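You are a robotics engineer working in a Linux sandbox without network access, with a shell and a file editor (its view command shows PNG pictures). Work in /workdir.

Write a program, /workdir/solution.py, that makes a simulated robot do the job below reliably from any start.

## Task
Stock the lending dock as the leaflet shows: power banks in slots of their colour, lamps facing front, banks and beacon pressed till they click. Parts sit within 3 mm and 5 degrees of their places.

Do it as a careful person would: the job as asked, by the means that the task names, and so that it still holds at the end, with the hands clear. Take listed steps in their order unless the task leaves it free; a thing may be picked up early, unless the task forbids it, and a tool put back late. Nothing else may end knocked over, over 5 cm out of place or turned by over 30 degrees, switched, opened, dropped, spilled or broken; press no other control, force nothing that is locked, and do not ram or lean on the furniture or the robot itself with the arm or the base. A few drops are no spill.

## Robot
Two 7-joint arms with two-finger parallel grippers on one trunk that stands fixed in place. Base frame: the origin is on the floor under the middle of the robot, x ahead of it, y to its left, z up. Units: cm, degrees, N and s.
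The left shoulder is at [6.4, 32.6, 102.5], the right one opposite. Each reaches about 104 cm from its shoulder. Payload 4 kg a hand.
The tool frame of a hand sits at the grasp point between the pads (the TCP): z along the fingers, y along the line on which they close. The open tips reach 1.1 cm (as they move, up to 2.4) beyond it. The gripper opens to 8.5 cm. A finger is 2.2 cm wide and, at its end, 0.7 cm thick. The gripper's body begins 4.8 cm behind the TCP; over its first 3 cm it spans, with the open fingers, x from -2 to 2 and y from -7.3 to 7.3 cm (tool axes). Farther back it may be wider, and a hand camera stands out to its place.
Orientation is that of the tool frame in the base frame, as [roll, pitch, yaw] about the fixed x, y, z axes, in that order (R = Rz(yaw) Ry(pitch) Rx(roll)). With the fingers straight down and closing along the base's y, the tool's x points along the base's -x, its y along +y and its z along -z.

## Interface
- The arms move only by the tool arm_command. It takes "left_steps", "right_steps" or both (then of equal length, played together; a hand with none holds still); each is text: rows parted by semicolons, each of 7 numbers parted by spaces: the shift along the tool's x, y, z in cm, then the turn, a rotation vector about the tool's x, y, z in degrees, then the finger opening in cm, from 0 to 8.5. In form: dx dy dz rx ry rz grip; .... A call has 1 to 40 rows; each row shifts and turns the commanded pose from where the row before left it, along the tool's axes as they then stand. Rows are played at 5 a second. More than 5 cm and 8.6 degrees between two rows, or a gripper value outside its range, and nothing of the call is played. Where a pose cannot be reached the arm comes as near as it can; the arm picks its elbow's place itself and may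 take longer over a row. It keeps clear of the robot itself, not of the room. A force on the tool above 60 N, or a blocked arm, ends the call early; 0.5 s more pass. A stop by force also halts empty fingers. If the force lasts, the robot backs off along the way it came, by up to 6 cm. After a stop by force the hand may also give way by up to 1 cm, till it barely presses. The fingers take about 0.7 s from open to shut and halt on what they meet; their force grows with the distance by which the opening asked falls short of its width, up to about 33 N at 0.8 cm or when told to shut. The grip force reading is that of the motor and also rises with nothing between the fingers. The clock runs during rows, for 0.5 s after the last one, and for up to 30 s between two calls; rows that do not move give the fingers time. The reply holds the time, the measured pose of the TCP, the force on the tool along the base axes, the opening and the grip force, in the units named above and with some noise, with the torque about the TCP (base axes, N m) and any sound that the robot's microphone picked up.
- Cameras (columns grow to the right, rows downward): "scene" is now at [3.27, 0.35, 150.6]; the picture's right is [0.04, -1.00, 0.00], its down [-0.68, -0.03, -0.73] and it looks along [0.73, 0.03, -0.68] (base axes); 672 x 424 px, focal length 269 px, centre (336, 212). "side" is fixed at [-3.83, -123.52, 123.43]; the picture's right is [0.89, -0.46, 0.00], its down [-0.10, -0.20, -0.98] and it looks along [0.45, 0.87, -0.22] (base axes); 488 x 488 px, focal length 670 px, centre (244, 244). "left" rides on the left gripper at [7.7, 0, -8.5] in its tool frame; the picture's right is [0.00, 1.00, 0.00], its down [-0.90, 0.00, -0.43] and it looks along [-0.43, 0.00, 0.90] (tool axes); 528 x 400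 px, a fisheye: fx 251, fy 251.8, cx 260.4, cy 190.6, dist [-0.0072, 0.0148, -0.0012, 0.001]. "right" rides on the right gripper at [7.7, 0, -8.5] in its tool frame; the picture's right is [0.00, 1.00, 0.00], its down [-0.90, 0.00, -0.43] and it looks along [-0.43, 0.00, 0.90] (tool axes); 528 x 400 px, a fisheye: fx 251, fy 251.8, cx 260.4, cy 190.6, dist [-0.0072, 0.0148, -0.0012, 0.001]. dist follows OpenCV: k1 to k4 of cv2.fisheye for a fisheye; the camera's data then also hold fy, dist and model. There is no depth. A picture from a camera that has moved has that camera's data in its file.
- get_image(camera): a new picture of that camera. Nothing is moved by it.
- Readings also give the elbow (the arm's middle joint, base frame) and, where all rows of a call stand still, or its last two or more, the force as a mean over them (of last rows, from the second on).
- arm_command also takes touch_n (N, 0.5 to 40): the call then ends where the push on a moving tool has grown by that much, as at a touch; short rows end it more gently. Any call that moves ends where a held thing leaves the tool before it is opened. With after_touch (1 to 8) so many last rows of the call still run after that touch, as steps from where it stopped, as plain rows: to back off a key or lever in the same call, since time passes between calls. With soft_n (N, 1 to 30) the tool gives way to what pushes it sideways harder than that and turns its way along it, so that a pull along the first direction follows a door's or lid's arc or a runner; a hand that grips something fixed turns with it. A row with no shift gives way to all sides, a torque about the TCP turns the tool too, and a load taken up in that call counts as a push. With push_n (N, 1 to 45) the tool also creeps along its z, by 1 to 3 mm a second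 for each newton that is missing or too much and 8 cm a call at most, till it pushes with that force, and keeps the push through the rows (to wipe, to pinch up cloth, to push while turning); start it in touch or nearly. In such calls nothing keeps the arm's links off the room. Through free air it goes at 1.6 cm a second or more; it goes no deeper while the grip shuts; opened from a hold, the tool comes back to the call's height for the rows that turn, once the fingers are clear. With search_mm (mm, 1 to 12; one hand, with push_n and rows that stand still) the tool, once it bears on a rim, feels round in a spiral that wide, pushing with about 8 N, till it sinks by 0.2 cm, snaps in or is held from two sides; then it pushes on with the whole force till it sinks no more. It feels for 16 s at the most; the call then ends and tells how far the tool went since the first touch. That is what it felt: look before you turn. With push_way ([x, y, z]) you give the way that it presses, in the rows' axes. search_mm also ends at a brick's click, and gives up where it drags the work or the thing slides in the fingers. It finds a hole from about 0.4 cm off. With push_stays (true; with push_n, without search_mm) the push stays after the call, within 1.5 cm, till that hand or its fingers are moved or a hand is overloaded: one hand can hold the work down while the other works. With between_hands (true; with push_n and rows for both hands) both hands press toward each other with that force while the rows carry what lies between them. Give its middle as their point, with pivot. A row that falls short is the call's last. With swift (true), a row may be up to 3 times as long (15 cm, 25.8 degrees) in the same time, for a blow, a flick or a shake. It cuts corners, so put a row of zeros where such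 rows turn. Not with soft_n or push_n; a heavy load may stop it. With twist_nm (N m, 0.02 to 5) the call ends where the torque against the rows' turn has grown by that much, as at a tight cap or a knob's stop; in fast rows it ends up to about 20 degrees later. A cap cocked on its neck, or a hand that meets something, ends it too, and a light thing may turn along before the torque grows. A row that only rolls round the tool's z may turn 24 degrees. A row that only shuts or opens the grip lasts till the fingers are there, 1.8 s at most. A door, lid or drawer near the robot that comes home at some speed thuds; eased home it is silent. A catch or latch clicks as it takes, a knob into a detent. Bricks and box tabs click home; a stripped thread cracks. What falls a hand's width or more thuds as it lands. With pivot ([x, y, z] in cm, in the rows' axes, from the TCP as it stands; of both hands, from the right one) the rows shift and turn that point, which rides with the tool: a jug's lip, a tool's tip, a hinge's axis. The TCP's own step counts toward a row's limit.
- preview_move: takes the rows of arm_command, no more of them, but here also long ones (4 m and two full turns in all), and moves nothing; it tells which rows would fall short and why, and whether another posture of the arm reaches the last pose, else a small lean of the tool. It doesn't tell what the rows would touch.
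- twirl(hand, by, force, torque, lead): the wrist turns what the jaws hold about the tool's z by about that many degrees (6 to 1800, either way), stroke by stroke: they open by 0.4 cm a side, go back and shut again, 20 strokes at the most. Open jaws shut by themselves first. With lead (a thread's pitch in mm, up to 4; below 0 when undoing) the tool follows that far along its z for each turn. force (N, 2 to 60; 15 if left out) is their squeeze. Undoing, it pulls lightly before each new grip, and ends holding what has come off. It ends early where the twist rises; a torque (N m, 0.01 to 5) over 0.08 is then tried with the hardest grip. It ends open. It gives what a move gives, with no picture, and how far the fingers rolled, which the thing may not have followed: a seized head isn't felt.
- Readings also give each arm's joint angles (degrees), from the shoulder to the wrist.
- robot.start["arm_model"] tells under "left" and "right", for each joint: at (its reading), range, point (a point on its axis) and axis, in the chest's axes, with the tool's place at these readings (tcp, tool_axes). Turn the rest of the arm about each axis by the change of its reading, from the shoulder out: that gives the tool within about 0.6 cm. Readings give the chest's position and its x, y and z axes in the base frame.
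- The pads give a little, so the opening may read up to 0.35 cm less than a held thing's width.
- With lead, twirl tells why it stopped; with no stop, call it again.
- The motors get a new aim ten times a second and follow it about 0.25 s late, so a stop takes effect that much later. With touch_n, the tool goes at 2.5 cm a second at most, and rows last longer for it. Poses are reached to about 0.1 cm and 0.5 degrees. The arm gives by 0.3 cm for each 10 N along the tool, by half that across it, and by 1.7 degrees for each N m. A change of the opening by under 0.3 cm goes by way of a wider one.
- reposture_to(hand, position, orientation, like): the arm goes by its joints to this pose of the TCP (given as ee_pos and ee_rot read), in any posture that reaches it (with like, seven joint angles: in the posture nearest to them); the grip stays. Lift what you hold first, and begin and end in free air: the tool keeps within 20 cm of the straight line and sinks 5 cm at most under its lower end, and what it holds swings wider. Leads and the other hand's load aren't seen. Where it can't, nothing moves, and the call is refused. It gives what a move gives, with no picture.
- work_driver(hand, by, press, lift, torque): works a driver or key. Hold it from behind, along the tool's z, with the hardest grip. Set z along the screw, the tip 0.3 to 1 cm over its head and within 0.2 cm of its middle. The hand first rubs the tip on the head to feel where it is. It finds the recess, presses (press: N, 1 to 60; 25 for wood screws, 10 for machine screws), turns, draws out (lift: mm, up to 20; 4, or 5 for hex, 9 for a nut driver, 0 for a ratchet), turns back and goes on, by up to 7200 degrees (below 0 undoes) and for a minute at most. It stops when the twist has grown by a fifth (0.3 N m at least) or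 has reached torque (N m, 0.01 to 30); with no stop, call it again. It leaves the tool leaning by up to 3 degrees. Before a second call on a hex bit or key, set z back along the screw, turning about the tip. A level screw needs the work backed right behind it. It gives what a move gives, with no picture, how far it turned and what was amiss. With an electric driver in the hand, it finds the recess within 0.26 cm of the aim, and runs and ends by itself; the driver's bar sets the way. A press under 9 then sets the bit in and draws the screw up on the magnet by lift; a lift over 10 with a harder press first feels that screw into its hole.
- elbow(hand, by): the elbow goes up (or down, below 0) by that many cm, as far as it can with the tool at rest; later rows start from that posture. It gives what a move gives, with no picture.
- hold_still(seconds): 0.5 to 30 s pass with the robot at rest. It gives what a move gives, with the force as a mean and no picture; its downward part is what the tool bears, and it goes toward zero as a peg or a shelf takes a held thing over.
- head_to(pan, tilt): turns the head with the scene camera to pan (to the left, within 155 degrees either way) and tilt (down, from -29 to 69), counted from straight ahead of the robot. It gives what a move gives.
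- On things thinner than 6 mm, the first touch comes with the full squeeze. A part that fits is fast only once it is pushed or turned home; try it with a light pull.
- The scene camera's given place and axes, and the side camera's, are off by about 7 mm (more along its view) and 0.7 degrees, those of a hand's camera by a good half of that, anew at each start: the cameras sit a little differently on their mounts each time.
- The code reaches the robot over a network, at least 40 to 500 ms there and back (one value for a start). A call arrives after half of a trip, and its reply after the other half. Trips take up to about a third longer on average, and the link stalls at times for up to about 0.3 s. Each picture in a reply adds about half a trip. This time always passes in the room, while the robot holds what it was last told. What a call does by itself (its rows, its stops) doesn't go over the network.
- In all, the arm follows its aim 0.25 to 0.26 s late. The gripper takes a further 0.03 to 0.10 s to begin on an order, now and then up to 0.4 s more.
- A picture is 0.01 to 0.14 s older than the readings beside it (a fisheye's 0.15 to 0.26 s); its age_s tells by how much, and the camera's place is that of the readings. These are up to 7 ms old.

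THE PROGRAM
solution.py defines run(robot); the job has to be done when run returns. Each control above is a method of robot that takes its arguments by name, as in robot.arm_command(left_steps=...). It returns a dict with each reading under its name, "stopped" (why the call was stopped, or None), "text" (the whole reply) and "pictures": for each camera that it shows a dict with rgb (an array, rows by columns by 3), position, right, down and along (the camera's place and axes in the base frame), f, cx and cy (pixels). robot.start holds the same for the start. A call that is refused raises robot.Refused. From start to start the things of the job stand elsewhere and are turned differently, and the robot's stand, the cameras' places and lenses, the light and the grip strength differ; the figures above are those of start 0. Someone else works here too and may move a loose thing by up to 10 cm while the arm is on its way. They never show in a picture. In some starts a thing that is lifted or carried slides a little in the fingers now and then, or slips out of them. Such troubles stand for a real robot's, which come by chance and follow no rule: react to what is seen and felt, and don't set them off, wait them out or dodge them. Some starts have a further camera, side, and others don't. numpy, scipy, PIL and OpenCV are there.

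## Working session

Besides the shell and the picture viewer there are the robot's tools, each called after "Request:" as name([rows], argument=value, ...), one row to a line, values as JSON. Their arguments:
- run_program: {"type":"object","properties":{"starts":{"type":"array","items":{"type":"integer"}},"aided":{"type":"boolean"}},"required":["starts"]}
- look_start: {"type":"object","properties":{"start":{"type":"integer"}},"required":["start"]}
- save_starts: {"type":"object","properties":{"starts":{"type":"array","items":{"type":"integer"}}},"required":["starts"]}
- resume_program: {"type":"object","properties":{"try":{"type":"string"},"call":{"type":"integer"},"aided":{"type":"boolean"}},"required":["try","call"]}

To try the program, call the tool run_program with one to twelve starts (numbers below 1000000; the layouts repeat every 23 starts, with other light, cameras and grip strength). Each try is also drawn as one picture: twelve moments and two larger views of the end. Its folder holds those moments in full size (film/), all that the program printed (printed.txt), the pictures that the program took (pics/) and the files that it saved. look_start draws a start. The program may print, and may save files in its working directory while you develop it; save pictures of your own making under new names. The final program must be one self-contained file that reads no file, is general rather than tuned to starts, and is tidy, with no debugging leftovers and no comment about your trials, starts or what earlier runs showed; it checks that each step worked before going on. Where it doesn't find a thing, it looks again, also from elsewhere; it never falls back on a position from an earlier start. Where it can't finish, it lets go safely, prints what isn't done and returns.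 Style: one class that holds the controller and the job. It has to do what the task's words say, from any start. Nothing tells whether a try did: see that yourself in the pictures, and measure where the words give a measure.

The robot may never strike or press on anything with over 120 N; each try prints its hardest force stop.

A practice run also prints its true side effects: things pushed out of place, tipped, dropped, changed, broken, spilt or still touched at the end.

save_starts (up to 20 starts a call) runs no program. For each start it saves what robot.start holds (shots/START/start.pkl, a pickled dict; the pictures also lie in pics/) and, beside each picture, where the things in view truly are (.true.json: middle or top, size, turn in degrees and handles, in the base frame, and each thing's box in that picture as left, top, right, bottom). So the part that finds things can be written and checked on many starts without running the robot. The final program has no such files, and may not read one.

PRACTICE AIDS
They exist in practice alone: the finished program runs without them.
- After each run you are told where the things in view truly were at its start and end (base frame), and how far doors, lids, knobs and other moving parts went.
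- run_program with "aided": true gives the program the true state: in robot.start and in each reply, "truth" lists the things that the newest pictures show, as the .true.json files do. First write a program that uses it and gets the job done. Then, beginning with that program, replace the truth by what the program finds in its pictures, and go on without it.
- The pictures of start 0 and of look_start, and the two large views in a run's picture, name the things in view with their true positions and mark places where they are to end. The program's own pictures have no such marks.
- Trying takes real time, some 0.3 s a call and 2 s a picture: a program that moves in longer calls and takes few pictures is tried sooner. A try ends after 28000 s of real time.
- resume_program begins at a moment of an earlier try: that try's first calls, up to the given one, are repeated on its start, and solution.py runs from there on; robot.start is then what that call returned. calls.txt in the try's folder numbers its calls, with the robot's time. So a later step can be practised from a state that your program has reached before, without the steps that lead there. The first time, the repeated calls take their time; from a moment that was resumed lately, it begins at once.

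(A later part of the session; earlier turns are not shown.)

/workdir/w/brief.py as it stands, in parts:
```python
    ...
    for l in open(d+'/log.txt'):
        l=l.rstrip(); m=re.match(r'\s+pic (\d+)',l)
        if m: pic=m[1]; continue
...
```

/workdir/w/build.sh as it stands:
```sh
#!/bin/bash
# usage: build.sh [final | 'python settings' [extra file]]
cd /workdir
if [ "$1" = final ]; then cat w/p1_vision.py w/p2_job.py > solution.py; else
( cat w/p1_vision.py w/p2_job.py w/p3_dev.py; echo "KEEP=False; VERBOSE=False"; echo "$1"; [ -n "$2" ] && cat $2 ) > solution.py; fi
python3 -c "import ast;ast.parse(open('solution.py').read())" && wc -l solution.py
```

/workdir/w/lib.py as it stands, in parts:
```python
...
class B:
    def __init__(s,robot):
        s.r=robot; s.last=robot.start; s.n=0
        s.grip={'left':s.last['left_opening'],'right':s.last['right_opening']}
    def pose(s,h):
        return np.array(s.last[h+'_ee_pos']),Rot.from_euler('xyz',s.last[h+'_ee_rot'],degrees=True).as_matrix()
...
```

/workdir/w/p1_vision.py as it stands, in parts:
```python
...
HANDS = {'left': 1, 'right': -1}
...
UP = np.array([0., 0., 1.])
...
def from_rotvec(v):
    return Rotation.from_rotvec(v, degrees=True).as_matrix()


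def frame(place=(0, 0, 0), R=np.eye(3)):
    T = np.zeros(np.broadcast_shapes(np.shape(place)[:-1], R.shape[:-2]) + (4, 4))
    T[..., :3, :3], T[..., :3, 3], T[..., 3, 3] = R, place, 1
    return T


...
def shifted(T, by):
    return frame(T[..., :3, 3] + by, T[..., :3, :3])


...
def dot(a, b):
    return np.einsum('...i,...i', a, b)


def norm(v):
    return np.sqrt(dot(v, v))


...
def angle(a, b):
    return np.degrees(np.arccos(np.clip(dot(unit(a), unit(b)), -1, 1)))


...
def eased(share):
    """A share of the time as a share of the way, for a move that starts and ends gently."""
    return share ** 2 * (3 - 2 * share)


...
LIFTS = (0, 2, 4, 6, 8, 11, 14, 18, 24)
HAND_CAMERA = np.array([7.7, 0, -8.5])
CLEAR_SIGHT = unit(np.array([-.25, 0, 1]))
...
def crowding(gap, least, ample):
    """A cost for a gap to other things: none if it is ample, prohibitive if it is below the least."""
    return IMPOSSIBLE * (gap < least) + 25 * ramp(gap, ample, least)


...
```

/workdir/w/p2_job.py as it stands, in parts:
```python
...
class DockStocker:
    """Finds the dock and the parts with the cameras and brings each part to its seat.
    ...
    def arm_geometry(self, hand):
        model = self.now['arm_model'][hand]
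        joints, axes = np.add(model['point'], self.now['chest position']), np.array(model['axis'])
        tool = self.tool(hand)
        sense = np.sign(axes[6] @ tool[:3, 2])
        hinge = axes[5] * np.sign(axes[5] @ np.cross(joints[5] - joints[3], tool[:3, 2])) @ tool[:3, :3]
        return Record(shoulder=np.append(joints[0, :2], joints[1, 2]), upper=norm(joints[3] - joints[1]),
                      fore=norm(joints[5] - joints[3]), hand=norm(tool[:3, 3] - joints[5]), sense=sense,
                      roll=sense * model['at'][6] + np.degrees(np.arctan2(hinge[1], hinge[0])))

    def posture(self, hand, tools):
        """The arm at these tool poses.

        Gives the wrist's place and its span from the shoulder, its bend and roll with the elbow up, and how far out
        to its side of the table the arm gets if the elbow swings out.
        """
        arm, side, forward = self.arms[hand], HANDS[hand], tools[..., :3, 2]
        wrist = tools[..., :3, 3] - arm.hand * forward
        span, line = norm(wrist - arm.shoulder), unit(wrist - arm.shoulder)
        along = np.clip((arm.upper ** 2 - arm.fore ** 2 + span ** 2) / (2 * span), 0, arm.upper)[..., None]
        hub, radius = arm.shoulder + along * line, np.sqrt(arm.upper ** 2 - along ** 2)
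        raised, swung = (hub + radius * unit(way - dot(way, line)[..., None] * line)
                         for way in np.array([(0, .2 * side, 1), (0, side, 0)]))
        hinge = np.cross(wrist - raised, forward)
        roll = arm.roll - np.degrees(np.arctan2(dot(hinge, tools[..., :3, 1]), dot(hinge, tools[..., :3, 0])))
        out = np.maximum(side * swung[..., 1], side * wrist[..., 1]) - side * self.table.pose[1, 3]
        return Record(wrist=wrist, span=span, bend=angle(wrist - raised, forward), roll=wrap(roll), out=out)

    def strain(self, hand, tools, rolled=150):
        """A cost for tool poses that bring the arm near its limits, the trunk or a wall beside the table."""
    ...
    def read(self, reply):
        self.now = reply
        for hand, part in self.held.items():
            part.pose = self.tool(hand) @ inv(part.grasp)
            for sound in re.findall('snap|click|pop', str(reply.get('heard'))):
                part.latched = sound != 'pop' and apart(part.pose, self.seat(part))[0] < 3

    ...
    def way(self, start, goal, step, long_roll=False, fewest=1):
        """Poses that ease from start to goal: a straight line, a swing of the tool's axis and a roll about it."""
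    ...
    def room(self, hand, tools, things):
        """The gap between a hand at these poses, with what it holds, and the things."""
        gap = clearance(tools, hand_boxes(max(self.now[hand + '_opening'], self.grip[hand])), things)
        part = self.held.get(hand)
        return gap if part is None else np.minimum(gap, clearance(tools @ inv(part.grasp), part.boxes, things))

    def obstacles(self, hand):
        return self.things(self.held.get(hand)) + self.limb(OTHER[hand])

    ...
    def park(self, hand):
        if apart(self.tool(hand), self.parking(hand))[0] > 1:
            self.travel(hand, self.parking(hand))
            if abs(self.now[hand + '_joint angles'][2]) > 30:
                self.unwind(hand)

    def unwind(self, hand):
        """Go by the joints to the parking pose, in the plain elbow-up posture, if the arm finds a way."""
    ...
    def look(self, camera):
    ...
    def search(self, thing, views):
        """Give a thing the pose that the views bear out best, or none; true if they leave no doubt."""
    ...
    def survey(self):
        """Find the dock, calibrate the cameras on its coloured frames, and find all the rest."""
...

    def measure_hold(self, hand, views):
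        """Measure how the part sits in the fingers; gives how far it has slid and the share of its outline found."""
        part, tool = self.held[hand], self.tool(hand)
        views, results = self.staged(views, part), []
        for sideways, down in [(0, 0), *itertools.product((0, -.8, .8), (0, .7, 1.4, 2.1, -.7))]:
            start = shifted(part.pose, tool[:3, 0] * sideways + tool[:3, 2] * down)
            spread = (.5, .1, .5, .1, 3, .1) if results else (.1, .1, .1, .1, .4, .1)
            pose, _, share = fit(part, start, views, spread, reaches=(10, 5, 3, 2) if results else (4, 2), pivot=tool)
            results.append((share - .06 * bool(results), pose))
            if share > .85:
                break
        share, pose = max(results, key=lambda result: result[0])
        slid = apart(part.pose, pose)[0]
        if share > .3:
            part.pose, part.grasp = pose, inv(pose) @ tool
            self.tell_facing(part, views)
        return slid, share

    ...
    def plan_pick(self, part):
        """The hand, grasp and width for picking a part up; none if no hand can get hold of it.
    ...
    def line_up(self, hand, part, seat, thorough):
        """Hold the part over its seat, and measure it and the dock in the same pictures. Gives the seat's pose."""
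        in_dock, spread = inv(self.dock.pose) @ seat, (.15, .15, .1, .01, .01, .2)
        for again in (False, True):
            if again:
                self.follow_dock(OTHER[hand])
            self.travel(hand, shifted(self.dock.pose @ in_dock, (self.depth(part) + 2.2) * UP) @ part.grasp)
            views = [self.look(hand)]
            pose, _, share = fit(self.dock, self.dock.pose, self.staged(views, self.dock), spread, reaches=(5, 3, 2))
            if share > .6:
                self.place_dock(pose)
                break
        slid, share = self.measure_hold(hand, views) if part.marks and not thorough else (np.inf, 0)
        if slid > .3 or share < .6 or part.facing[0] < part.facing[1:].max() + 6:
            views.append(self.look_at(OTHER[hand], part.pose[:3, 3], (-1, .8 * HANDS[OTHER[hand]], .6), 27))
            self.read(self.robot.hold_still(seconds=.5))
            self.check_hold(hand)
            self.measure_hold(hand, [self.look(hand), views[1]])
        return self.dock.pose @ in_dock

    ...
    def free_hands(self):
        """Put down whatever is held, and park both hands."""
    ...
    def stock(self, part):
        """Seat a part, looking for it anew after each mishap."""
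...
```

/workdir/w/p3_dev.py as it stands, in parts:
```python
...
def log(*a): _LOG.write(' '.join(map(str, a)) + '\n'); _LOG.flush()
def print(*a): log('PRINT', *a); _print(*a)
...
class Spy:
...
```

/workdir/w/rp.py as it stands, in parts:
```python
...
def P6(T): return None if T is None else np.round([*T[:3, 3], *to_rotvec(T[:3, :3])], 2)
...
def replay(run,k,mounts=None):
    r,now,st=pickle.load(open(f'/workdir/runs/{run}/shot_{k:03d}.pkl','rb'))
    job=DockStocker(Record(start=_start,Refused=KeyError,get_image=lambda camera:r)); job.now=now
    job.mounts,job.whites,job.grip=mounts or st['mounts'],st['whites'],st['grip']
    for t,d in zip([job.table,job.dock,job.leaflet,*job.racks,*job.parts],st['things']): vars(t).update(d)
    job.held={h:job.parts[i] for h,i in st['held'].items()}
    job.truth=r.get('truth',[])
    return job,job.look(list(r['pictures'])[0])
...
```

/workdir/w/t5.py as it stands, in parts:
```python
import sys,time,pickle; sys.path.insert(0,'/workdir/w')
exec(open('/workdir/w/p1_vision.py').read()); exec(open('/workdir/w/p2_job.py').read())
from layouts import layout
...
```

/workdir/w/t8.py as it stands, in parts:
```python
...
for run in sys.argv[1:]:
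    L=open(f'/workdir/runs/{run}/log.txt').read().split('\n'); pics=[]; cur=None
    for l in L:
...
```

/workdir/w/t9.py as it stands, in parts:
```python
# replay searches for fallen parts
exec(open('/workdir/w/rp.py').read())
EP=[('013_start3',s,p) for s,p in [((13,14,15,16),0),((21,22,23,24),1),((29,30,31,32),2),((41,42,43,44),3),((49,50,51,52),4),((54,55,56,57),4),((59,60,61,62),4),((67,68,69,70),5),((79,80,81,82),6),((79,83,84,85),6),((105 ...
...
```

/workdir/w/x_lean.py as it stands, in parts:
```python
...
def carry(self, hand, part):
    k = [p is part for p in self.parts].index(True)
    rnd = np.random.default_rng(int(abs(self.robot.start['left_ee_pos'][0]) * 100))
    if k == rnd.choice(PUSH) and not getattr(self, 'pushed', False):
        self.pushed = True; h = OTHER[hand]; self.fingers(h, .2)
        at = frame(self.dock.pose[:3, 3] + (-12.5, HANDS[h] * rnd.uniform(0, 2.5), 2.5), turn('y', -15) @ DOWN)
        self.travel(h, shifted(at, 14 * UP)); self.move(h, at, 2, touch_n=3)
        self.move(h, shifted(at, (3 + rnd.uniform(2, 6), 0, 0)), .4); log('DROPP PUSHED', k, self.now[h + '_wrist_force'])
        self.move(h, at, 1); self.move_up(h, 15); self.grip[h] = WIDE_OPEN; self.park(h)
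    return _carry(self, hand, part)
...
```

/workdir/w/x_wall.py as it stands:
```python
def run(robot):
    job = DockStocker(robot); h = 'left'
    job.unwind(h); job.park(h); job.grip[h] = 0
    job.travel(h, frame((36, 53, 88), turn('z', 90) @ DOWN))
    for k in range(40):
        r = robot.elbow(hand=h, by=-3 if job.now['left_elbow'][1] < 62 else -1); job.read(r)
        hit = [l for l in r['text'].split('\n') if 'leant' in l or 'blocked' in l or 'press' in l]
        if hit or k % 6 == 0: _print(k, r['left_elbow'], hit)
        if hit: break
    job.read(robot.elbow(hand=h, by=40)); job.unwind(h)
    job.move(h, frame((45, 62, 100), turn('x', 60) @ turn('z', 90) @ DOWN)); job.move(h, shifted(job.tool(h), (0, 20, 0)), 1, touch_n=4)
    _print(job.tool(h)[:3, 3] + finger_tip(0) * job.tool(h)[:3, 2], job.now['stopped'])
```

```bash
cd /workdir; cat > w/t6.py <<'EOF'
exec(open('/workdir/w/rp.py').read())
job,v=replay('025_start213',35)
part=job.parts[7]; hand='left'
h,grasp,w=job.plan_pick(part)
tool=frame([67.3,21.8,88.19],from_rotvec([65.09,105.7,-37.95])); goal=frame([76.35,-6.67,92.37],from_rotvec([90.7,90.75,-52.37]))
job.now=dict(job.now); job.now['left_ee_pos']=tool[:3,3]; job.now['left_ee_rot']=Rotation.from_matrix(tool[:3,:3]).as_euler('xyz',degrees=True); job.now['left_opening']=.6; job.grip['left']=0
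part.grasp=grasp; part.width=w; job.held={'left':part}; part.pose=tool@inv(grasp)
print(job.now['left_joint angles'],job.now['left_elbow'],P6(job.table.pose))
for lr in (False,True):
    poses=np.array([tool,*job.way(tool,goal,3,lr,8)])
    a=job.posture(hand,poses); print('roll',np.round(a.roll),'\nout',a.out,'\nbend',np.round(a.bend),'span',np.round(a.span))
    lifts, share = np.array(list(itertools.product(LIFTS, LIFTS))), eased(np.linspace(0, 1, len(poses)))
    routes = shifted(poses, (lifts @ [1 - share, share])[..., None] * UP)
    gaps = job.room(hand, routes.reshape(-1, 4, 4), job.obstacles(hand)).reshape(len(lifts), -1).min(1)
    out, steps = job.posture(hand, routes).out, norm(np.diff(routes[..., :3, 3], axis=1))
    print(gaps.reshape(9,9)); print(out.max(1).reshape(9,9)); print(steps.max(1).reshape(9,9)[[0,-1]])
    break
EOF
python3 w/t6.py; sed -n '232,246p' runs/025_start213/calls.txt | cut -c1-200
```

```text
[14.1, 57.4, 51.7, 94.0, 78.3, -95.0, 134.2] [40.99, 24.67, 124.53] [70.47 -9.92 68.97  0.   -0.    0.08]
roll [-45. -45. -46. -48. -50. -53. -56. -60. -63. -67. -71. -75. -78. -81. -84. -87. -88.] 
out [76.31 76.1  75.48 74.48 73.11 71.38 69.3  66.91 64.23 61.33 58.25 55.08 51.91 48.88 46.19 44.2  43.42] 
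bend [51. 51. 51. 51. 51. 52. 52. 54. 55. 57. 60. 62. 65. 68. 71. 73. 73.] span [51. 51. 52. 52. 53. 55. 56. 58. 60. 62. 64. 66. 68. 69. 71. 71. 72.]
[[ 0.38  1.07  1.59  1.59  1.59  1.81  1.81  1.81  1.81]
 [ 1.07  1.59  1.59  1.59  1.65  2.39  2.91  3.81  3.81]
 [ 1.59  1.59  1.59  1.65  1.73  2.42  3.91  4.85  5.81]
 [ 1.59  1.59  1.65  1.65  2.4   3.41  4.91  5.41  7.3 ]
 [ 1.59  1.65  1.65  2.17  2.91  4.41  5.11  6.6   7.72]
 [ 1.65  1.65  2.01  3.38  4.41  5.53  6.75  7.72  9.3 ]
 [ 1.65  1.93  2.54  3.73  5.    7.31  8.18  9.45 10.18]
 [ 1.93  2.4   3.1   4.05  5.    8.   10.9  11.86 12.52]
 [ 2.2   3.1   3.73  4.22  5.    8.   11.   15.   17.02]]
[[76.31 76.31 76.31 76.31 76.31 76.31 76.31 76.31 76.31]
 [76.27 76.27 76.27 76.27 76.27 76.27 76.27 76.27 76.27]
 [76.19 76.19 76.19 76.19 76.19 76.19 76.19 76.19 76.19]
 [76.08 76.08 76.08 76.08 76.08 76.08 76.08 76.08 76.08]
 [75.92 75.92 75.92 75.92 75.92 75.92 75.92 75.92 75.92]
 [75.61 75.61 75.61 75.61 75.61 75.61 75.61 75.61 75.61]
 [75.22 75.22 75.22 75.22 75.22 75.22 75.22 75.22 75.22]
 [74.54 74.54 74.54 74.54 74.54 74.54 74.54 74.54 74.54]
 [73.17 73.17 73.17 73.17 73.17 73.17 73.17 73.17 73.17]]
[[2.81 2.85 2.89 2.94 3.01 3.13 3.26 3.47 3.83]
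 [3.34 3.24 3.15 3.07 3.   2.9  2.84 2.79 2.81]]
232 460.9 s arm_command
233 463.4 s arm_command
234 464.4 s arm_command
235 465.3 s arm_command
236 466.6 s arm_command
237 469.1 s arm_command
238 471.1 s arm_command
239 472.4 s preview_move
240 472.9 s preview_move
241 476.9 s arm_command
242 479.9 s arm_command
243 480.3 s get_image
244 481.1 s preview_move
245 484.9 s arm_command
246 485.9 s arm_command
```

```bash
cd /workdir; cp w/p1_vision.py w/p1_vision.025; cp w/p2_job.py w/p2_job.025; cat > w/sub.py <<'EOF'
def sub(path, pairs):
    s = open(path).read()
    for a, b in pairs:
        assert s.count(a) == 1, (s.count(a), a)
        s = s.replace(a, b)
    open(path, 'w').write(s)
EOF
python3 - <<'EOF'
exec(open('w/sub.py').read())
sub('w/p2_job.py', [
("""        return Record(shoulder=np.append(joints[0, :2], joints[1, 2]), upper=norm(joints[3] - joints[1]),
                      fore=norm(joints[5] - joints[3]), hand=norm(tool[:3, 3] - joints[5]), sense=sense,
                      roll=sense * model['at'][6] + np.degrees(np.arctan2(hinge[1], hinge[0])))
""",
"""        roll = sense * model['at'][6] + self.wrist_flip(hand) + np.degrees(np.arctan2(hinge[1], hinge[0]))
        return Record(shoulder=np.append(joints[0, :2], joints[1, 2]), upper=norm(joints[3] - joints[1]),
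                      fore=norm(joints[5] - joints[3]), hand=norm(tool[:3, 3] - joints[5]), sense=sense, roll=roll)

    def wrist_flip(self, hand):
        \"\"\"A wrist that is bent over backward has its last joint half a turn on.\"\"\"
        return 180 * (self.now[hand + '_joint angles'][5] < 0)
"""),
("""        roll = arm.roll - np.degrees(np.arctan2(dot(hinge, tools[..., :3, 1]), dot(hinge, tools[..., :3, 0])))
""",
"""        roll = arm.roll + self.wrist_flip(hand)
        roll -= np.degrees(np.arctan2(dot(hinge, tools[..., :3, 1]), dot(hinge, tools[..., :3, 0])))
"""),
("""        \"\"\"Measure how the part sits in the fingers; gives how far it has slid and the share of its outline found.\"\"\"
""",
"""        \"\"\"Measure how the part sits in the fingers; gives how far it has slid and the share of its outline found.

        Most likely it has not slid at all, and least likely deeper into the hand.
        \"\"\"
"""),
("""            results.append((share - .06 * bool(results), pose))
            if share > .85:
                break
""",
"""            inward = (part.pose[:3, 3] - pose[:3, 3]) @ tool[:3, 2]
            results.append((share - .06 * bool(results) - .6 * max(0, inward - .2), pose))
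            if results[-1][0] > .8:
                break
"""),
])
EOF
cat > w/t6.py <<'EOF'
exec(open('/workdir/w/rp.py').read())
import os
from multiprocessing import Pool
def holds(run):
    L=open(f'/workdir/runs/{run}/log.txt').read().split('\n'); out=[]; pics=[]
    for l in L:
        m=re.match(r'\s+pic (\d+)',l)
        if m: pics.append(int(m[1]))
        if 'measure_hold' in l: out.append((run,pics[-2:] if '2 views' in l else pics[-1:],l))
    return out
def one(a):
    run,pics,l=a
    if not os.path.exists(f'/workdir/runs/{run}/shot_{pics[0]:03d}.pkl'): return
    rs=[replay(run,k) for k in pics]; job=rs[-1][0]
    if len(job.held)!=1: return
    (hand,part),=job.held.items()
    old=np.array(re.search(r'G \[([^\]]*)\]',l)[1].split(),float); G0=part.grasp[:3,3].copy()
    slid,share=job.measure_hold(hand,[v for _,v in rs][::-1])
    if norm(part.grasp[:3,3]-old)>.12: return f"{run} {pics} {part.name} nominal {G0} old {old} {re.search(r'share [.0-9]+',l)[0]} new {part.grasp[:3,3]} {share:.2f}"
    return ''
todo=[h for p in sorted(glob.glob('/workdir/runs/025_*')+glob.glob('/workdir/runs/019_*')) for h in holds(os.path.basename(p))]
res=Pool(4).map(one,todo); print(len(todo),sum(r is not None for r in res)); print('\n'.join(r for r in res if r))
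EOF
nproc; OMP_NUM_THREADS=1 python3 w/t6.py
```

```text
2
174 174
019_start205 [32, 33] beacon nominal [-0.24  0.    1.94] old [-0.65  0.04  1.26] share 0.86 new [-0.22  0.    1.87] 0.70
025_start225 [34, 35] beacon nominal [-0.37  0.    2.18] old [-0.17 -0.06  2.01] share 0.74 new [-0.37 -0.07  2.1 ] 0.74
025_start228 [36, 37] beacon nominal [-0.06  0.    1.76] old [-0.62 -0.02  0.85] share 0.79 new [-0.17 -0.04  1.49] 0.62
```

```bash
cd /workdir; cat > w/t6.py <<'EOF'
exec(open('/workdir/w/rp.py').read())
self,v=replay('025_start228',35)
part=self.parts[6]; hand='left'; target=part.pose[:3,3]; side=(-1,.8,.6); distance=27
turns, farther = np.tile(self.orientations, (3, 1, 1)), np.repeat([0, 4, 8], len(self.orientations))
tools = frame(target - turns @ HAND_CAMERA - (distance + farther)[:, None] * (turns @ CLEAR_SIGHT), turns)
ang=angle(-turns @ CLEAR_SIGHT, np.array(side)); st=self.strain(hand,tools)
keep_out = Record(pose=shifted(self.table.pose, 11 * UP), boxes=self.table.boxes)
idx=np.argsort(ang+5*farther+st)[:400]
names=[t.name for t in self.things(part)]+['hand','fore','keep']
things=self.obstacles(hand)+[keep_out]
G=np.array([self.room(hand,tools[idx],[t]) for t in things])
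tot=(ang+5*farther+st)[idx]+crowding(G.min(0),3.5,6)
for i in [*range(8),*np.argsort(tot)[:6]]:
    k=idx[i]; print(round(ang[k]),farther[k],round(st[k]),names[G[:,i].argmin()],G[:,i].min().round(1),tools[k][:3,3],-turns[k]@CLEAR_SIGHT, round(tot[i]))
print(self.now['right_elbow'])
EOF
python3 w/t6.py
```

```text
Traceback (most recent call last):
  File "/workdir/w/t6.py", line 14, in <module>
    k=idx[i]; print(round(ang[k]),farther[k],round(st[k]),names[G[:,i].argmin()],G[:,i].min().round(1),tools[k][:3,3],-turns[k]@CLEAR_SIGHT, round(tot[i]))
                                                          ~~~~~^^^^^^^^^^^^^^^^^
IndexError: list index out of range
```

```bash
cd /workdir; sed -i 's/self.things(part)\]/self.things()]/' w/t6.py; python3 w/t6.py
```

```text
3 0 0 keep -0.7 [ 60.75 -11.75  89.7 ] [-0.69  0.6   0.41] 1028
3 0 0 red 1.1 [66.98 -5.83 92.32] [-0.7   0.54  0.47] 1028
3 0 1 keep 0.6 [ 60.77 -12.26  90.62] [-0.68  0.56  0.47] 1029
4 0 0 keep -0.7 [ 60.16 -13.35  90.11] [-0.73  0.57  0.36] 1029
3 0 2 keep 0.2 [65.23 -5.98 89.16] [-0.66  0.6   0.45] 1030
4 0 2 red 1.8 [67.48 -5.92 93.13] [-0.73  0.58  0.36] 1030
6 0 0 keep -2.0 [ 60.05 -12.86  88.82] [-0.75  0.58  0.34] 1031
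6 0 0 keep 2.8 [ 61.53 -12.61  92.95] [-0.63  0.61  0.48] 1031
27 0 1 hand 6.3 [ 61.57 -13.97  94.11] [-0.67  0.2   0.71] 28
22 0 1 teal 5.6 [ 61.67 -13.13  93.68] [-0.65  0.3   0.7 ] 28
8 4 0 fore 5.9 [ 58.94 -14.7   97.78] [-0.78  0.45  0.44] 29
15 0 5 hand 5.1 [ 62.84 -13.47  95.75] [-0.87  0.41  0.28] 29
20 0 0 teal 4.9 [ 61.44 -13.02  93.14] [-0.67  0.32  0.67] 31
8 0 0 hand 3.7 [ 62.05 -16.48  96.01] [-0.78  0.45  0.44] 31
[40.28, -21.75, 124.45]
```

```bash
cd /workdir; sed -i 's/(-1, .8 \* HANDS\[OTHER\[hand\]\], .6), 27/(-1, .7 * HANDS[OTHER[hand]], .45), 27/' w/p2_job.py; grep -n '45), 27' w/p2_job.py; awk 'length>120 {print FILENAME": "FNR": "$0}' w/p1_vision.py w/p2_job.py; w/build.sh "KEEP=True; VERBOSE=False"
```

```text
681:            views.append(self.look_at(OTHER[hand], part.pose[:3, 3], (-1, .7 * HANDS[OTHER[hand]], .45), 27))
1380 solution.py
```

Request:
run_program(starts=[236,251,215,217,218,219,220,222,224,229])

```text
start 236: the program ran to its end; ended at 488 s after 250 calls; force stops 0; side effects: none; picture: runs/026_start236/film.png
truly, at the start (base frame, cm): dock sign middle [67.9, 21.1, 80.3], turned -64.0 degrees; red power bank middle [63.6, -34.1, 80.2], turned -68.0 degrees; teal power bank middle [62.6, 18.5, 80.2], turned -64.0 degrees; yellow power bank middle [52.4, 13.5, 80.2], turned 116.0 degrees; yellow power bank middle [68.8, -32.0, 80.2], turned -68.0 degrees; red power bank middle [57.5, 16.0, 80.2], turned -64.0 degrees; teal power bank middle [58.3, -36.2, 80.2], turned 112.0 degrees; ready beacon middle [52.8, -38.4, 78.5], turned -68.0 degrees; returns rack middle [60.9, -35.2, 75.6], turned -68.0 degrees; lending dock middle [70.5, -10.0, 77.5], turned -90.0 degrees; returns rack middle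 [60.0, 17.2, 75.6], turned -64.0 degrees
truly, at the end (base frame, cm): dock sign middle [76.5, -8.1, 84.2], turned -90.0 degrees; red power bank middle [70.7, -10.0, 80.8], turned -90.0 degrees; teal power bank middle [65.3, -10.0, 80.8], turned -90.0 degrees; yellow power bank middle [70.7, -2.0, 80.8], turned -90.0 degrees; yellow power bank middle [65.3, -18.0, 80.8], turned -90.0 degrees; red power bank middle [65.3, -2.0, 80.8], turned -90.0 degrees; teal power bank middle [70.7, -18.0, 80.8], turned -90.0 degrees; ready beacon middle [76.3, -19.5, 82.3], turned -90.0 degrees; returns rack middle [60.9, -35.2, 75.6], turned -68.0 degrees; returns rack middle [60.0, 17.2, 75.6], turned -64.0 degrees
The dock is stocked.

start 251: the program ran to its end; ended at 552 s after 284 calls; force stops 0; side effects: none; picture: runs/026_start251/film.png
truly, at the start (base frame, cm): dock sign middle [71.5, 20.2, 80.3], turned -63.0 degrees; red power bank middle [71.5, -35.7, 80.2], turned -60.0 degrees; teal power bank middle [66.3, 17.5, 80.2], turned -63.0 degrees; yellow power bank middle [56.1, 12.3, 80.2], turned 117.0 degrees; yellow power bank middle [76.3, -32.9, 80.2], turned -60.0 degrees; red power bank middle [61.2, 14.9, 80.2], turned -63.0 degrees; teal power bank middle [66.6, -38.6, 80.2], turned 120.0 degrees; ready beacon middle [61.4, -41.6, 78.5], turned -60.0 degrees; returns rack middle [69.0, -37.2, 75.6], turned -60.0 degrees; lending dock middle [70.5, -10.0, 77.5], turned -90.0 degrees
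truly, at the end (base frame, cm): dock sign middle [76.5, -8.0, 84.2], turned -90.0 degrees; red power bank middle [70.7, -10.0, 80.8], turned -90.0 degrees; teal power bank middle [65.3, -10.0, 80.8], turned -90.0 degrees; yellow power bank middle [70.7, -2.0, 80.8], turned -90.0 degrees; yellow power bank middle [65.3, -18.0, 80.8], turned -90.0 degrees; red power bank middle [65.3, -2.0, 80.8], turned -90.0 degrees; teal power bank middle [70.7, -18.0, 80.8], turned -90.0 degrees; ready beacon middle [76.3, -19.5, 82.3], turned -82.0 degrees; returns rack middle [69.0, -37.2, 75.6], turned -60.0 degrees; returns rack middle [63.7, 16.1, 75.6], turned -63.0 degrees
The dock is stocked.

start 215: the program ran to its end; ended at 550 s after 254 calls; force stops 0; side effects: none; picture: runs/026_start215/film.png
truly, at the start (base frame, cm): dock sign middle [62.2, 32.1, 80.3], turned -57.0 degrees; red power bank middle [56.8, -25.1, 80.2], turned -74.0 degrees; teal power bank middle [57.2, 28.9, 80.2], turned -57.0 degrees; yellow power bank middle [47.6, 22.7, 80.2], turned 123.0 degrees; yellow power bank middle [62.2, -23.6, 80.2], turned -74.0 degrees; red power bank middle [52.4, 25.8, 80.2], turned -57.0 degrees; teal power bank middle [51.3, -26.6, 80.2], turned 106.0 degrees; ready beacon middle [45.5, -28.2, 78.5], turned -74.0 degrees; lending dock middle [55.5, 0.0, 77.5], turned -90.0 degrees; returns rack middle [54.0, -25.9, 75.6], turned -74.0 degrees; returns rack middle [54.8, 27.3, 75.6], turned -57.0 degrees
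truly, at the end (base frame, cm): dock sign middle [61.5, 2.0, 84.2], turned -90.0 degrees; red power bank middle [55.7, 0.0, 80.8], turned -90.0 degrees; teal power bank middle [50.3, 0.0, 80.8], turned -90.0 degrees; yellow power bank middle [55.7, 8.0, 80.8], turned -90.0 degrees; yellow power bank middle [50.3, -8.0, 80.8], turned -90.0 degrees; red power bank middle [50.3, 8.0, 80.8], turned -90.0 degrees; teal power bank middle [55.7, -8.0, 80.8], turned -90.0 degrees; ready beacon middle [61.3, -9.5, 82.3], turned -97.0 degrees; returns rack middle [54.8, 27.3, 75.6], turned -57.0 degrees; returns rack middle [54.0, -25.9, 75.6], turned -74.0 degrees
The dock is stocked.

start 217: the program ran to its end; ended at 475 s after 255 calls; force stops 0; side effects: none; picture: runs/026_start217/film.png
truly, at the start (base frame, cm): dock sign middle [59.6, 25.1, 80.3], turned -99.0 degrees; red power bank middle [64.4, -25.8, 80.2], turned -69.0 degrees; teal power bank middle [53.8, 26.0, 80.2], turned -99.0 degrees; yellow power bank middle [42.5, 27.8, 80.2], turned 81.0 degrees; yellow power bank middle [69.6, -23.8, 80.2], turned -69.0 degrees; red power bank middle [48.1, 26.9, 80.2], turned -99.0 degrees; teal power bank middle [59.1, -27.9, 80.2], turned 111.0 degrees; ready beacon middle [53.5, -30.1, 78.5], turned -69.0 degrees; returns rack middle [61.7, -26.9, 75.6], turned -69.0 degrees; lending dock middle [55.5, 0.0, 77.5], turned -90.0 degrees; returns rack middle [50.9, 26.5, 75.6], turned -99.0 degrees; leaflet middle [87.4, -10.1, 87.3], turned -87.0 degrees
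truly, at the end (base frame, cm): dock sign middle [61.5, 2.1, 84.2], turned -90.0 degrees; red power bank middle [55.7, 0.0, 80.8], turned -90.0 degrees; teal power bank middle [50.3, 0.0, 80.8], turned -90.0 degrees; yellow power bank middle [55.7, 8.0, 80.8], turned -90.0 degrees; yellow power bank middle [50.3, -8.0, 80.8], turned -90.0 degrees; red power bank middle [50.3, 8.0, 80.8], turned -90.0 degrees; teal power bank middle [55.7, -8.0, 80.8], turned -90.0 degrees; ready beacon middle [61.3, -9.5, 82.3], turned -90.0 degrees; returns rack middle [50.9, 26.5, 75.6], turned -99.0 degrees; returns rack middle [61.7, -26.9, 75.6], turned -69.0 degrees
The dock is stocked.

start 218: the program ran to its end; ended at 485 s after 264 calls; force stops 0; side effects: none; picture: runs/026_start218/film.png
truly, at the start (base frame, cm): dock sign middle [65.3, 14.5, 80.3], turned -90.0 degrees; red power bank middle [60.6, -33.3, 80.2], turned -92.0 degrees; teal power bank middle [59.4, 14.5, 80.2], turned -90.0 degrees; yellow power bank middle [48.0, 14.6, 80.2], turned 90.0 degrees; yellow power bank middle [66.1, -33.5, 80.2], turned -92.0 degrees; red power bank middle [53.7, 14.6, 80.2], turned -90.0 degrees; teal power bank middle [54.9, -33.1, 80.2], turned 88.0 degrees; ready beacon middle [48.9, -32.8, 78.5], turned -92.0 degrees; returns rack middle [56.5, 14.5, 75.6], turned -90.0 degrees; lending dock middle [55.5, -10.0, 77.5], turned -90.0 degrees; returns rack middle [57.7, -33.2, 75.6], turned -92.0 degrees
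truly, at the end (base frame, cm): dock sign middle [61.5, -8.0, 84.2], turned -90.0 degrees; red power bank middle [55.7, -10.0, 80.8], turned -90.0 degrees; teal power bank middle [50.3, -10.0, 80.8], turned -90.0 degrees; yellow power bank middle [55.7, -2.0, 80.8], turned -90.0 degrees; yellow power bank middle [50.3, -18.0, 80.8], turned -90.0 degrees; red power bank middle [50.3, -2.0, 80.8], turned -90.0 degrees; teal power bank middle [55.7, -18.0, 80.8], turned -90.0 degrees; ready beacon middle [61.3, -19.5, 82.3], turned -99.0 degrees; returns rack middle [57.7, -33.2, 75.6], turned -92.0 degrees; returns rack middle [56.5, 14.5, 75.6], turned -90.0 degrees; lending dock middle [55.5, -10.0, 77.5], turned -90.0 degrees
The dock is stocked.

start 219: the program ran to its end; ended at 515 s after 252 calls; force stops 0; side effects: none; picture: runs/026_start219/film.png
truly, at the start (base frame, cm): dock sign middle [61.6, 22.4, 80.3], turned -98.0 degrees; red power bank middle [61.6, -27.9, 80.2], turned -55.0 degrees; teal power bank middle [55.8, 23.2, 80.2], turned -98.0 degrees; yellow power bank middle [44.5, 24.7, 80.2], turned 82.0 degrees; yellow power bank middle [66.2, -24.7, 80.2], turned -55.0 degrees; red power bank middle [50.1, 23.9, 80.2], turned -98.0 degrees; teal power bank middle [56.9, -31.1, 80.2], turned 125.0 degrees; ready beacon middle [51.9, -34.5, 78.5], turned -55.0 degrees; returns rack middle [59.2, -29.5, 75.6], turned -55.0 degrees; returns rack middle [52.9, 23.6, 75.6], turned -98.0 degrees; lending dock middle [60.5, 0.0, 77.5], turned -90.0 degrees
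truly, at the end (base frame, cm): dock sign middle [66.5, 1.9, 84.2], turned -90.0 degrees; red power bank middle [60.7, 0.0, 80.8], turned -90.0 degrees; teal power bank middle [55.3, 0.0, 80.8], turned -90.0 degrees; yellow power bank middle [60.7, 8.0, 80.8], turned -90.0 degrees; yellow power bank middle [55.3, -8.0, 80.8], turned -90.0 degrees; red power bank middle [55.3, 8.0, 80.8], turned -91.0 degrees; teal power bank middle [60.7, -8.0, 80.8], turned -90.0 degrees; ready beacon middle [66.3, -9.5, 82.3], turned -90.0 degrees; returns rack middle [59.2, -29.5, 75.6], turned -55.0 degrees; returns rack middle [52.9, 23.6, 75.6], turned -98.0 degrees
The dock is stocked.

start 220: the program ran to its end; ended at 450 s after 247 calls; force stops 0; side effects: none; picture: runs/026_start220/film.png
truly, at the start (base frame, cm): dock sign middle [60.7, 28.3, 80.3], turned -91.0 degrees; red power bank middle [54.6, -23.0, 80.2], turned -78.0 degrees; teal power bank middle [54.8, 28.5, 80.2], turned -91.0 degrees; yellow power bank middle [43.4, 28.8, 80.2], turned 89.0 degrees; yellow power bank middle [60.1, -21.8, 80.2], turned -78.0 degrees; red power bank middle [49.1, 28.6, 80.2], turned -91.0 degrees; teal power bank middle [49.0, -24.1, 80.2], turned 102.0 degrees; ready beacon middle [43.1, -25.4, 78.5], turned -78.0 degrees; returns rack middle [51.8, -23.6, 75.6], turned -78.0 degrees; lending dock middle [55.5, 0.0, 77.5], turned -90.0 degrees; returns rack middle [51.9, 28.5, 75.6], turned -91.0 degrees; leaflet middle [90.5, -9.4, 87.3], turned -91.0 degrees
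truly, at the end (base frame, cm): dock sign middle [61.5, 2.0, 84.2], turned -90.0 degrees; red power bank middle [55.7, 0.0, 80.8], turned -90.0 degrees; teal power bank middle [50.3, 0.0, 80.8], turned -90.0 degrees; yellow power bank middle [55.7, 8.0, 80.8], turned -90.0 degrees; yellow power bank middle [50.3, -8.0, 80.8], turned -90.0 degrees; red power bank middle [50.3, 8.0, 80.8], turned -90.0 degrees; teal power bank middle [55.7, -8.0, 80.8], turned -90.0 degrees; ready beacon middle [61.3, -9.5, 82.3], turned -90.0 degrees; returns rack middle [51.9, 28.5, 75.6], turned -91.0 degrees; returns rack middle [51.8, -23.6, 75.6], turned -78.0 degrees
The dock is stocked.

start 222: the program ran to its end; ended at 515 s after 242 calls; force stops 0; side effects: none; picture: runs/026_start222/film.png
truly, at the start (base frame, cm): dock sign middle [67.1, 13.1, 80.3], turned -105.0 degrees; red power bank middle [63.0, -32.0, 80.2], turned -97.0 degrees; teal power bank middle [61.4, 14.6, 80.2], turned -105.0 degrees; yellow power bank middle [50.4, 17.5, 80.2], turned 75.0 degrees; yellow power bank middle [68.6, -32.7, 80.2], turned -97.0 degrees; red power bank middle [55.9, 16.1, 80.2], turned -105.0 degrees; teal power bank middle [57.4, -31.4, 80.2], turned 83.0 degrees; ready beacon middle [51.4, -30.7, 78.5], turned -97.0 degrees; returns rack middle [60.1, -31.7, 75.6], turned -97.0 degrees; returns rack middle [58.6, 15.4, 75.6], turned -105.0 degrees; lending dock middle [60.5, -10.0, 77.5], turned -90.0 degrees
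truly, at the end (base frame, cm): dock sign middle [66.5, -8.1, 84.2], turned -90.0 degrees; red power bank middle [60.7, -10.0, 80.8], turned -90.0 degrees; teal power bank middle [55.3, -10.0, 80.8], turned -90.0 degrees; yellow power bank middle [60.7, -2.0, 80.8], turned -90.0 degrees; yellow power bank middle [55.3, -18.0, 80.8], turned -90.0 degrees; red power bank middle [55.3, -2.0, 80.8], turned -90.0 degrees; teal power bank middle [60.7, -18.0, 80.8], turned -90.0 degrees; ready beacon middle [66.3, -19.5, 82.3], turned -90.0 degrees; returns rack middle [60.1, -31.7, 75.6], turned -97.0 degrees; returns rack middle [58.6, 15.4, 75.6], turned -105.0 degrees
The dock is stocked.

start 224: the program ran to its end; ended at 535 s after 254 calls; force stops 0; side effects: none; picture: runs/026_start224/film.png
truly, at the start (base frame, cm): dock sign middle [60.0, 34.2, 80.3], turned -88.0 degrees; red power bank middle [71.2, -16.7, 80.2], turned -96.0 degrees; teal power bank middle [54.1, 34.0, 80.2], turned -88.0 degrees; yellow power bank middle [42.7, 33.6, 80.2], turned 92.0 degrees; yellow power bank middle [76.8, -17.3, 80.2], turned -96.0 degrees; red power bank middle [48.4, 33.8, 80.2], turned -88.0 degrees; teal power bank middle [65.6, -16.1, 80.2], turned 84.0 degrees; ready beacon middle [59.6, -15.5, 78.5], turned -96.0 degrees; returns rack middle [51.2, 33.9, 75.6], turned -88.0 degrees; lending dock middle [60.5, 10.0, 77.5], turned -90.0 degrees; returns rack middle [68.4, -16.4, 75.6], turned -96.0 degrees
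truly, at the end (base frame, cm): dock sign middle [66.5, 11.9, 84.2], turned -90.0 degrees; red power bank middle [60.7, 10.0, 80.8], turned -90.0 degrees; teal power bank middle [55.3, 10.0, 80.8], turned -90.0 degrees; yellow power bank middle [60.7, 18.0, 80.8], turned -90.0 degrees; yellow power bank middle [55.3, 2.0, 80.8], turned -90.0 degrees; red power bank middle [55.3, 18.0, 80.8], turned -90.0 degrees; teal power bank middle [60.7, 2.0, 80.8], turned -90.0 degrees; ready beacon middle [66.3, 0.5, 82.3], turned -90.0 degrees; returns rack middle [51.2, 33.9, 75.6], turned -88.0 degrees
The dock is stocked.

start 229: the program ran to its end; ended at 538 s after 259 calls; force stops 0; side effects: none; picture: runs/026_start229/film.png
truly, at the start (base frame, cm): dock sign middle [70.7, 35.6, 80.3], turned -63.0 degrees; red power bank middle [56.6, -25.4, 80.2], turned -127.0 degrees; teal power bank middle [65.5, 33.0, 80.2], turned -63.0 degrees; yellow power bank middle [55.3, 27.9, 80.2], turned 117.0 degrees; yellow power bank middle [61.1, -28.8, 80.2], turned -127.0 degrees; red power bank middle [60.4, 30.4, 80.2], turned -63.0 degrees; teal power bank middle [52.1, -22.0, 80.2], turned 53.0 degrees; ready beacon middle [47.4, -18.3, 78.5], turned -127.0 degrees; returns rack middle [62.9, 31.7, 75.6], turned -63.0 degrees; returns rack middle [54.3, -23.7, 75.6], turned -127.0 degrees; lending dock middle [55.5, 5.0, 77.5], turned -90.0 degrees
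truly, at the end (base frame, cm): dock sign middle [61.5, 7.0, 84.2], turned -90.0 degrees; red power bank middle [55.7, 5.0, 80.8], turned -90.0 degrees; teal power bank middle [50.3, 5.0, 80.8], turned -90.0 degrees; yellow power bank middle [55.7, 13.0, 80.8], turned -90.0 degrees; yellow power bank middle [50.3, -3.0, 80.8], turned -90.0 degrees; red power bank middle [50.3, 13.0, 80.8], turned -90.0 degrees; teal power bank middle [55.7, -3.0, 80.8], turned -90.0 degrees; ready beacon middle [61.3, -4.5, 82.3], turned -91.0 degrees; returns rack middle [54.3, -23.7, 75.6], turned -127.0 degrees; returns rack middle [62.9, 31.7, 75.6], turned -63.0 degrees
The dock is stocked.
```

```bash
cd /workdir; for s in 251 215 218 229 217; do echo == $s; sed -n '/plan_pick.*beacon/,/plan_pick.*sign/p' runs/026_start$s/log.txt | grep -v "^   pic\|line_up" | cut -c1-200; done; python3 w/brief.py 026_ | grep -v "unwind\|first touch\|END\|stocked" | cut -c1-160
```

```text
== 251
 423.2 plan_pick(2.8s) beacon right at [-0.06  0.    1.76] z [ 0.17  0.   -0.98] cam [0.98 0.   0.17] w 2.5
 437.6 confirm(0.0s) beacon True 0.92 [ 2.  2. -2. -2.] 
 464.8 measure_hold(0.2s) 2 views slid 0.08 share 0.86 G [-0.    0.05  1.76] [ 2.  2. -2. -2.] 
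   ! 247 473.1 right ['stopped in row 4 (right hand): the force on the tool changed by as much as was asked; the '] [76.21, -19.41, 85.46] [-0.5, -1.1, -0.1] 2.35
   ! 248 478.8 right ['the right tool went since the first touch: [0.0, -0.13, -1.29]', 'heard: snap', 'stopped in row 2 (right hand): it sank and bears again, or is held from two sides; the com'] [76
 478.8 insert(0.0s) True click True off [-0.06 -0.12  0.1 ] F [0.6, -0.4, 0.0]
 481.7 confirm(0.0s) beacon True 0.9 [ 2.  2. -2. -2.] 
 481.7 plan_pick(0.8s) sign left at [0.   1.23 4.21] z [ 0.   -0.87 -0.5 ] cam [ 0.    0.5  -0.87] w 0.6
== 215
 411.5 plan_pick(0.6s) beacon right at [0.   0.   2.26] z [-0.  0. -1.] cam [ 1.  0. -0.] w 2.5
 422.8 confirm(0.0s) beacon True 0.97 [ 2.  2. -2. -2.] 
 451.8 measure_hold(0.1s) 2 views slid 0.06 share 0.84 G [ 0.05 -0.01  2.26] [ 2.  2. -2. -2.] 
   ! 216 464.3 right ['heard: snap', 'stopped in row 5 (right hand): the force on the tool changed by as much as was asked; the '] [61.22, -9.51, 84.65] [-0.5, -0.4, 0.1] 2.36
 464.3 insert(0.0s) True click True off [-0.03 -0.01  0.09] F [-0.5, -0.4, 0.1]
 467.6 confirm(0.0s) beacon True 0.95 [ 2.  2. -2. -2.] 
 467.6 plan_pick(0.8s) sign left at [ 0.   -0.    3.92] z [ 0.  0. -1.] cam [ 0. -1. -0.] w 0.6
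== 218
 356.5 plan_pick(1.0s) beacon right at [0.   0.   1.76] z [-0.  0. -1.] cam [ 1.  0. -0.] w 2.5
 367.3 confirm(0.0s) beacon True 0.97 [ 2.  2. -2. -2.] 
 397.4 measure_hold(0.1s) 2 views slid 0.14 share 0.83 G [0.03 0.02 1.63] [ 2.  2. -2. -2.] 
   ! 222 404.9 right ['heard: snap', 'stopped in row 4 (right hand): the force on the tool changed by as much as was asked; the '] [61.14, -19.53, 84.37] [-3.4, -1.4, 2.2] 2.34
 404.9 insert(0.0s) True click True off [-0.09 -0.02  0.39] F [-3.4, -1.4, 2.2]
 407.6 confirm(0.0s) beacon True 0.95 [ 2.  2. -2. -2.] 
 407.6 plan_pick(0.5s) sign left at [0.   0.11 3.9 ] z [ 0.   -0.26 -0.97] cam [ 0.    0.97 -0.26] w 0.6
== 229
 402.5 plan_pick(0.5s) beacon right at [0.   0.   1.76] z [-0.  0. -1.] cam [ 1.  0. -0.] w 2.5
 411.9 confirm(0.0s) beacon True 0.95 [ 2.  2. -2. -2.] 
 438.9 measure_hold(1.0s) 2 views slid 0.06 share 0.75 G [0.05 0.03 1.77] [ 2.  2. -2. -2.] 
   ! 219 451.6 right ['heard: snap', 'stopped in row 5 (right hand): the force on the tool changed by as much as was asked; the '] [61.2, -4.51, 84.13] [-0.3, -1.9, 1.1] 2.37
 451.6 insert(0.0s) True click True off [-0.07 -0.08  0.04] F [-0.3, -1.9, 1.1]
 454.7 confirm(0.0s) beacon True 0.97 [ 2.  2. -2. -2.] 
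 454.7 plan_pick(1.0s) sign left at [ 0.   -0.    3.92] z [ 0.  0. -1.] cam [ 0. -1. -0.] w 0.6
== 217
 361.1 plan_pick(0.7s) beacon right at [0.   0.   1.76] z [-0.  0. -1.] cam [ 1.  0. -0.] w 2.5
 367.9 unwind(0.0s) left [-33.1, 10.9, -22.7, 96.4, 4.2, 73.6, 99.4]
 372.9 confirm(0.0s) beacon True 0.95 [ 2.  2. -2. -2.] 
 398.3 measure_hold(0.2s) 2 views slid 0.04 share 0.90 G [-0.02 -0.01  1.8 ] [ 2.  2. -2. -2.] 
   ! 214 405.2 right ['heard: snap', 'stopped in row 5 (right hand): the force on the tool changed by as much as was asked; the '] [61.18, -9.5, 84.14] [-3.0, 0.3, 0.7] 2.4
 405.2 insert(0.0s) True click True off [-0.05 -0.02  0.01] F [-3.0, 0.3, 0.7]
 408.5 confirm(0.0s) beacon True 0.95 [ 2.  2. -2. -2.] 
 408.5 plan_pick(0.6s) sign left at [ 0.   -0.    3.92] z [ 0.  0. -1.] cam [0. 1. 0.] w 0.6
== 026_start215
[12]  135.3 confirm(0.0s) teal True 0.58 [ 9. 2. -2. -2.]
[16]  197.4 measure_hold(0.1s) 1 views slid 0.68 share 0.86 G [0.04 0. 4.7 ] [20. 2. -2. -3.]
== 026_start217
[12]  124.5 confirm(0.0s) teal True 0.53 [ 5. 2. -2. -2.]
[38]  448.3 measure_hold(1.1s) 2 views slid 0.11 share 0.64 G [ 0.01 -0.03 3.81] [ 2. 2. -2. -2.]
== 026_start218
[25]  297.5 measure_hold(0.1s) 1 views slid 0.44 share 0.81 G [ 0.11 -0.02 4.44] [22. 2. -2. -3.]
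[36]  412.7 route(0.0s) DROPP NO ROUTE left from [ 51.12 -8.66 95.75 -5.28 130.33 -53.12] to [ 65.25 14.71 90.98 119.95 118.64 -15.8 ]
[40]  457.9 measure_hold(1.5s) 2 views slid 0.41 share 0.74 G [-0. -0.15 4.28] [ 2. 2. -2. -2.]
== 026_start219
[12]  129.9 confirm(0.0s) teal True 0.57 [12. 3. -2. -2.]
[19]  232.3 measure_hold(0.2s) 1 views slid 0.77 share 0.82 G [0.05 0.09 4.78] [43. 20. -3. -2.]
[27]  328.6 measure_hold(0.2s) 1 views slid 0.31 share 0.81 G [-0.03 0.03 4.32] [23. 3. -2. -3.]
[42]  484.9 measure_hold(1.8s) 2 views slid 0.35 share 0.67 G [-0.01 -0.23 3.98] [ 2. 2. -2. -2.]
[43]  498.2 confirm(0.0s) sign True 0.58 [ 2. 2. -2. -2.]
== 026_start220
[12]  119.5 confirm(0.0s) teal True 0.51 [11. 3. -2. -2.]
== 026_start222
[19]  238.3 measure_hold(0.9s) 1 views slid 0.85 share 0.79 G [0.05 0.06 4.86] [45. 19. -3. -2.]
[28]  354.4 confirm(0.0s) teal True 0.59 [21. 4. -2. -3.]
[40]  490.2 measure_hold(0.3s) 2 views slid 0.56 share 0.81 G [-0.01 2.62 4.22] [ 2. 2. -2. -2.]
== 026_start224
[12]  139.1 confirm(0.0s) teal True 0.59 [ 5. -3. -2. -2.]
== 026_start229
[19]  237.3 measure_hold(0.2s) 1 views slid 0.52 share 0.87 G [0.06 0.01 4.54] [17. -3. -2. -4.]
[22]  267.1 route(0.0s) DROPP NO ROUTE right from [ 45.71 2.33 98.19 -6.98 127.9 46.89] to [ 61.13 -28.97 91.21 170.95 -56.37 0.01]
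[24]  296.8 measure_hold(0.2s) 1 views slid 1.70 share 0.81 G [0.05 0.03 5.72] [23. 5. -2. -2.]
[42]  505.7 measure_hold(1.1s) 2 views slid 0.67 share 0.76 G [ 0.11 -0.08 4.58] [ 2. 2. -2. -2.]
[43]  REFUSED reposture_to it found no way there; nothing moved
== 026_start236
[12]  127.4 confirm(0.0s) teal True 0.59 [ 9. 5. -2. -2.]
[39]  REFUSED reposture_to it found no way there; nothing moved
== 026_start251
[13]  149.0 measure_hold(0.2s) 1 views slid 0.40 share 0.87 G [-0.08 -0.01 4.4 ] [20. 4. -2. -4.]
[18]  195.5 measure_hold(0.1s) 1 views slid 0.76 share 0.87 G [ 0.16 -0.02 4.77] [15. 3. -2. -2.]
[21]  230.4 route(0.0s) DROPP NO ROUTE left from [ 59.21 0.25 96.41 -14.74 124.62 -53.93] to [ 56.03 12.24 91.18 170.03 41.51 -22.41]
[23]  274.4 measure_hold(0.1s) 1 views slid 0.35 share 0.86 G [0.16 0.03 4.36] [46. 14. -5. -2.]
[28]  330.5 measure_hold(0.7s) 1 views slid 1.35 share 0.65 G [0.08 0.01 5.37] [21. 9. -2. -3.]
```

```bash
cd /workdir; cat > w/x_beacon.py <<'EOF'
# harness: only the beacon, with its true turn after every call
_get = Spy.__getattr__
def _ga(s, name):
    f = _get(s, name)
    def call(**kw):
        r = f(**kw)
        if getattr(s, 'watch', False) and name != 'preview_move':
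            t = [t for t in r.get('truth', []) if 'beacon' in t['name']]
            import sys
            who = [fr.name for fr in traceback.extract_stack() if fr.name in ('close_on', 'insert', 'press_home', 'release', 'carry', 'line_up', 'pick', 'settle', 'fingers')]
            h = 'left' if 'left_steps' in kw else 'right'
            if t: log('B', s.calls, r.get('clock'), name, '/'.join(who), t[0]['centre'], t[0]['yaw'], t[0]['tilt'], h, r.get(h + '_ee_rot'), r.get(h + '_opening'))
        return r
    return call
Spy.__getattr__ = _ga
def _run(self):
    for hand in HANDS:
        self.unwind(hand); self.park(hand)
    self.survey()
    self.robot.watch = True
    self.stock(self.parts[6])
    for _ in range(4):
        self.read(self.robot.hold_still(seconds=5)); self.look('scene')
    self.free_hands()
DockStocker.run = _run
EOF
w/build.sh "KEEP=False" w/x_beacon.py; grep -h -B3 -A3 "NO ROUTE" runs/026_start2{18,29,51}/log.txt | cut -c1-170
```

```text
1405 solution.py
   pic 36 call 225 right
 407.6 confirm(0.0s) beacon True 0.95 [ 2.  2. -2. -2.] 
 407.6 plan_pick(0.5s) sign left at [0.   0.11 3.9 ] z [ 0.   -0.26 -0.97] cam [ 0.    0.97 -0.26] w 0.6
 412.7 route(0.0s) DROPP NO ROUTE left from [ 51.12  -8.66  95.75  -5.28 130.33 -53.12] to [ 65.25  14.71  90.98 119.95 118.64 -15.8 ]
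 427.0 unwind(0.0s) left [-32.9, 10.7, -22.3, 96.7, 4.0, 73.2, 99.7]
   pic 37 call 232 left
 435.2 confirm(0.1s) sign True 0.71 [ 2.  2. -2. -2.] 
--
   pic 22 call 118 left
 261.4 confirm(0.0s) yellow True 0.93 [29. -5. -4. -6.] 
 261.4 plan_pick(0.3s) yellow right at [-0.    0.    4.02] z [-0.  0. -1.] cam [ 1.  0. -0.] w 6.0
 267.1 route(0.0s) DROPP NO ROUTE right from [ 45.71   2.33  98.19  -6.98 127.9   46.89] to [ 61.13 -28.97  91.21 170.95 -56.37   0.01]
 275.0 unwind(0.0s) right [-18.5, 9.7, -4.8, 97.1, 0.6, 73.3, -76.5]
   pic 23 call 125 right
 278.2 confirm(0.0s) yellow True 0.93 [14.  3. -2. -2.] 
--
   pic 21 call 110 right
 225.5 confirm(0.0s) red True 0.93 [29.  3. -4. -3.] 
 225.5 plan_pick(0.3s) yellow left at [0.05 0.   4.03] z [ 0.26  0.   -0.97] cam [-0.97  0.   -0.26] w 6.0
 230.4 route(0.0s) DROPP NO ROUTE left from [ 59.21   0.25  96.41 -14.74 124.62 -53.93] to [ 56.03  12.24  91.18 170.03  41.51 -22.41]
 244.2 unwind(0.0s) left [-33.3, 10.8, -22.9, 96.7, 4.2, 73.2, 99.4]
   pic 22 call 117 left
 250.0 confirm(0.0s) yellow True 0.94 [13.  7. -2. -2.] 
```

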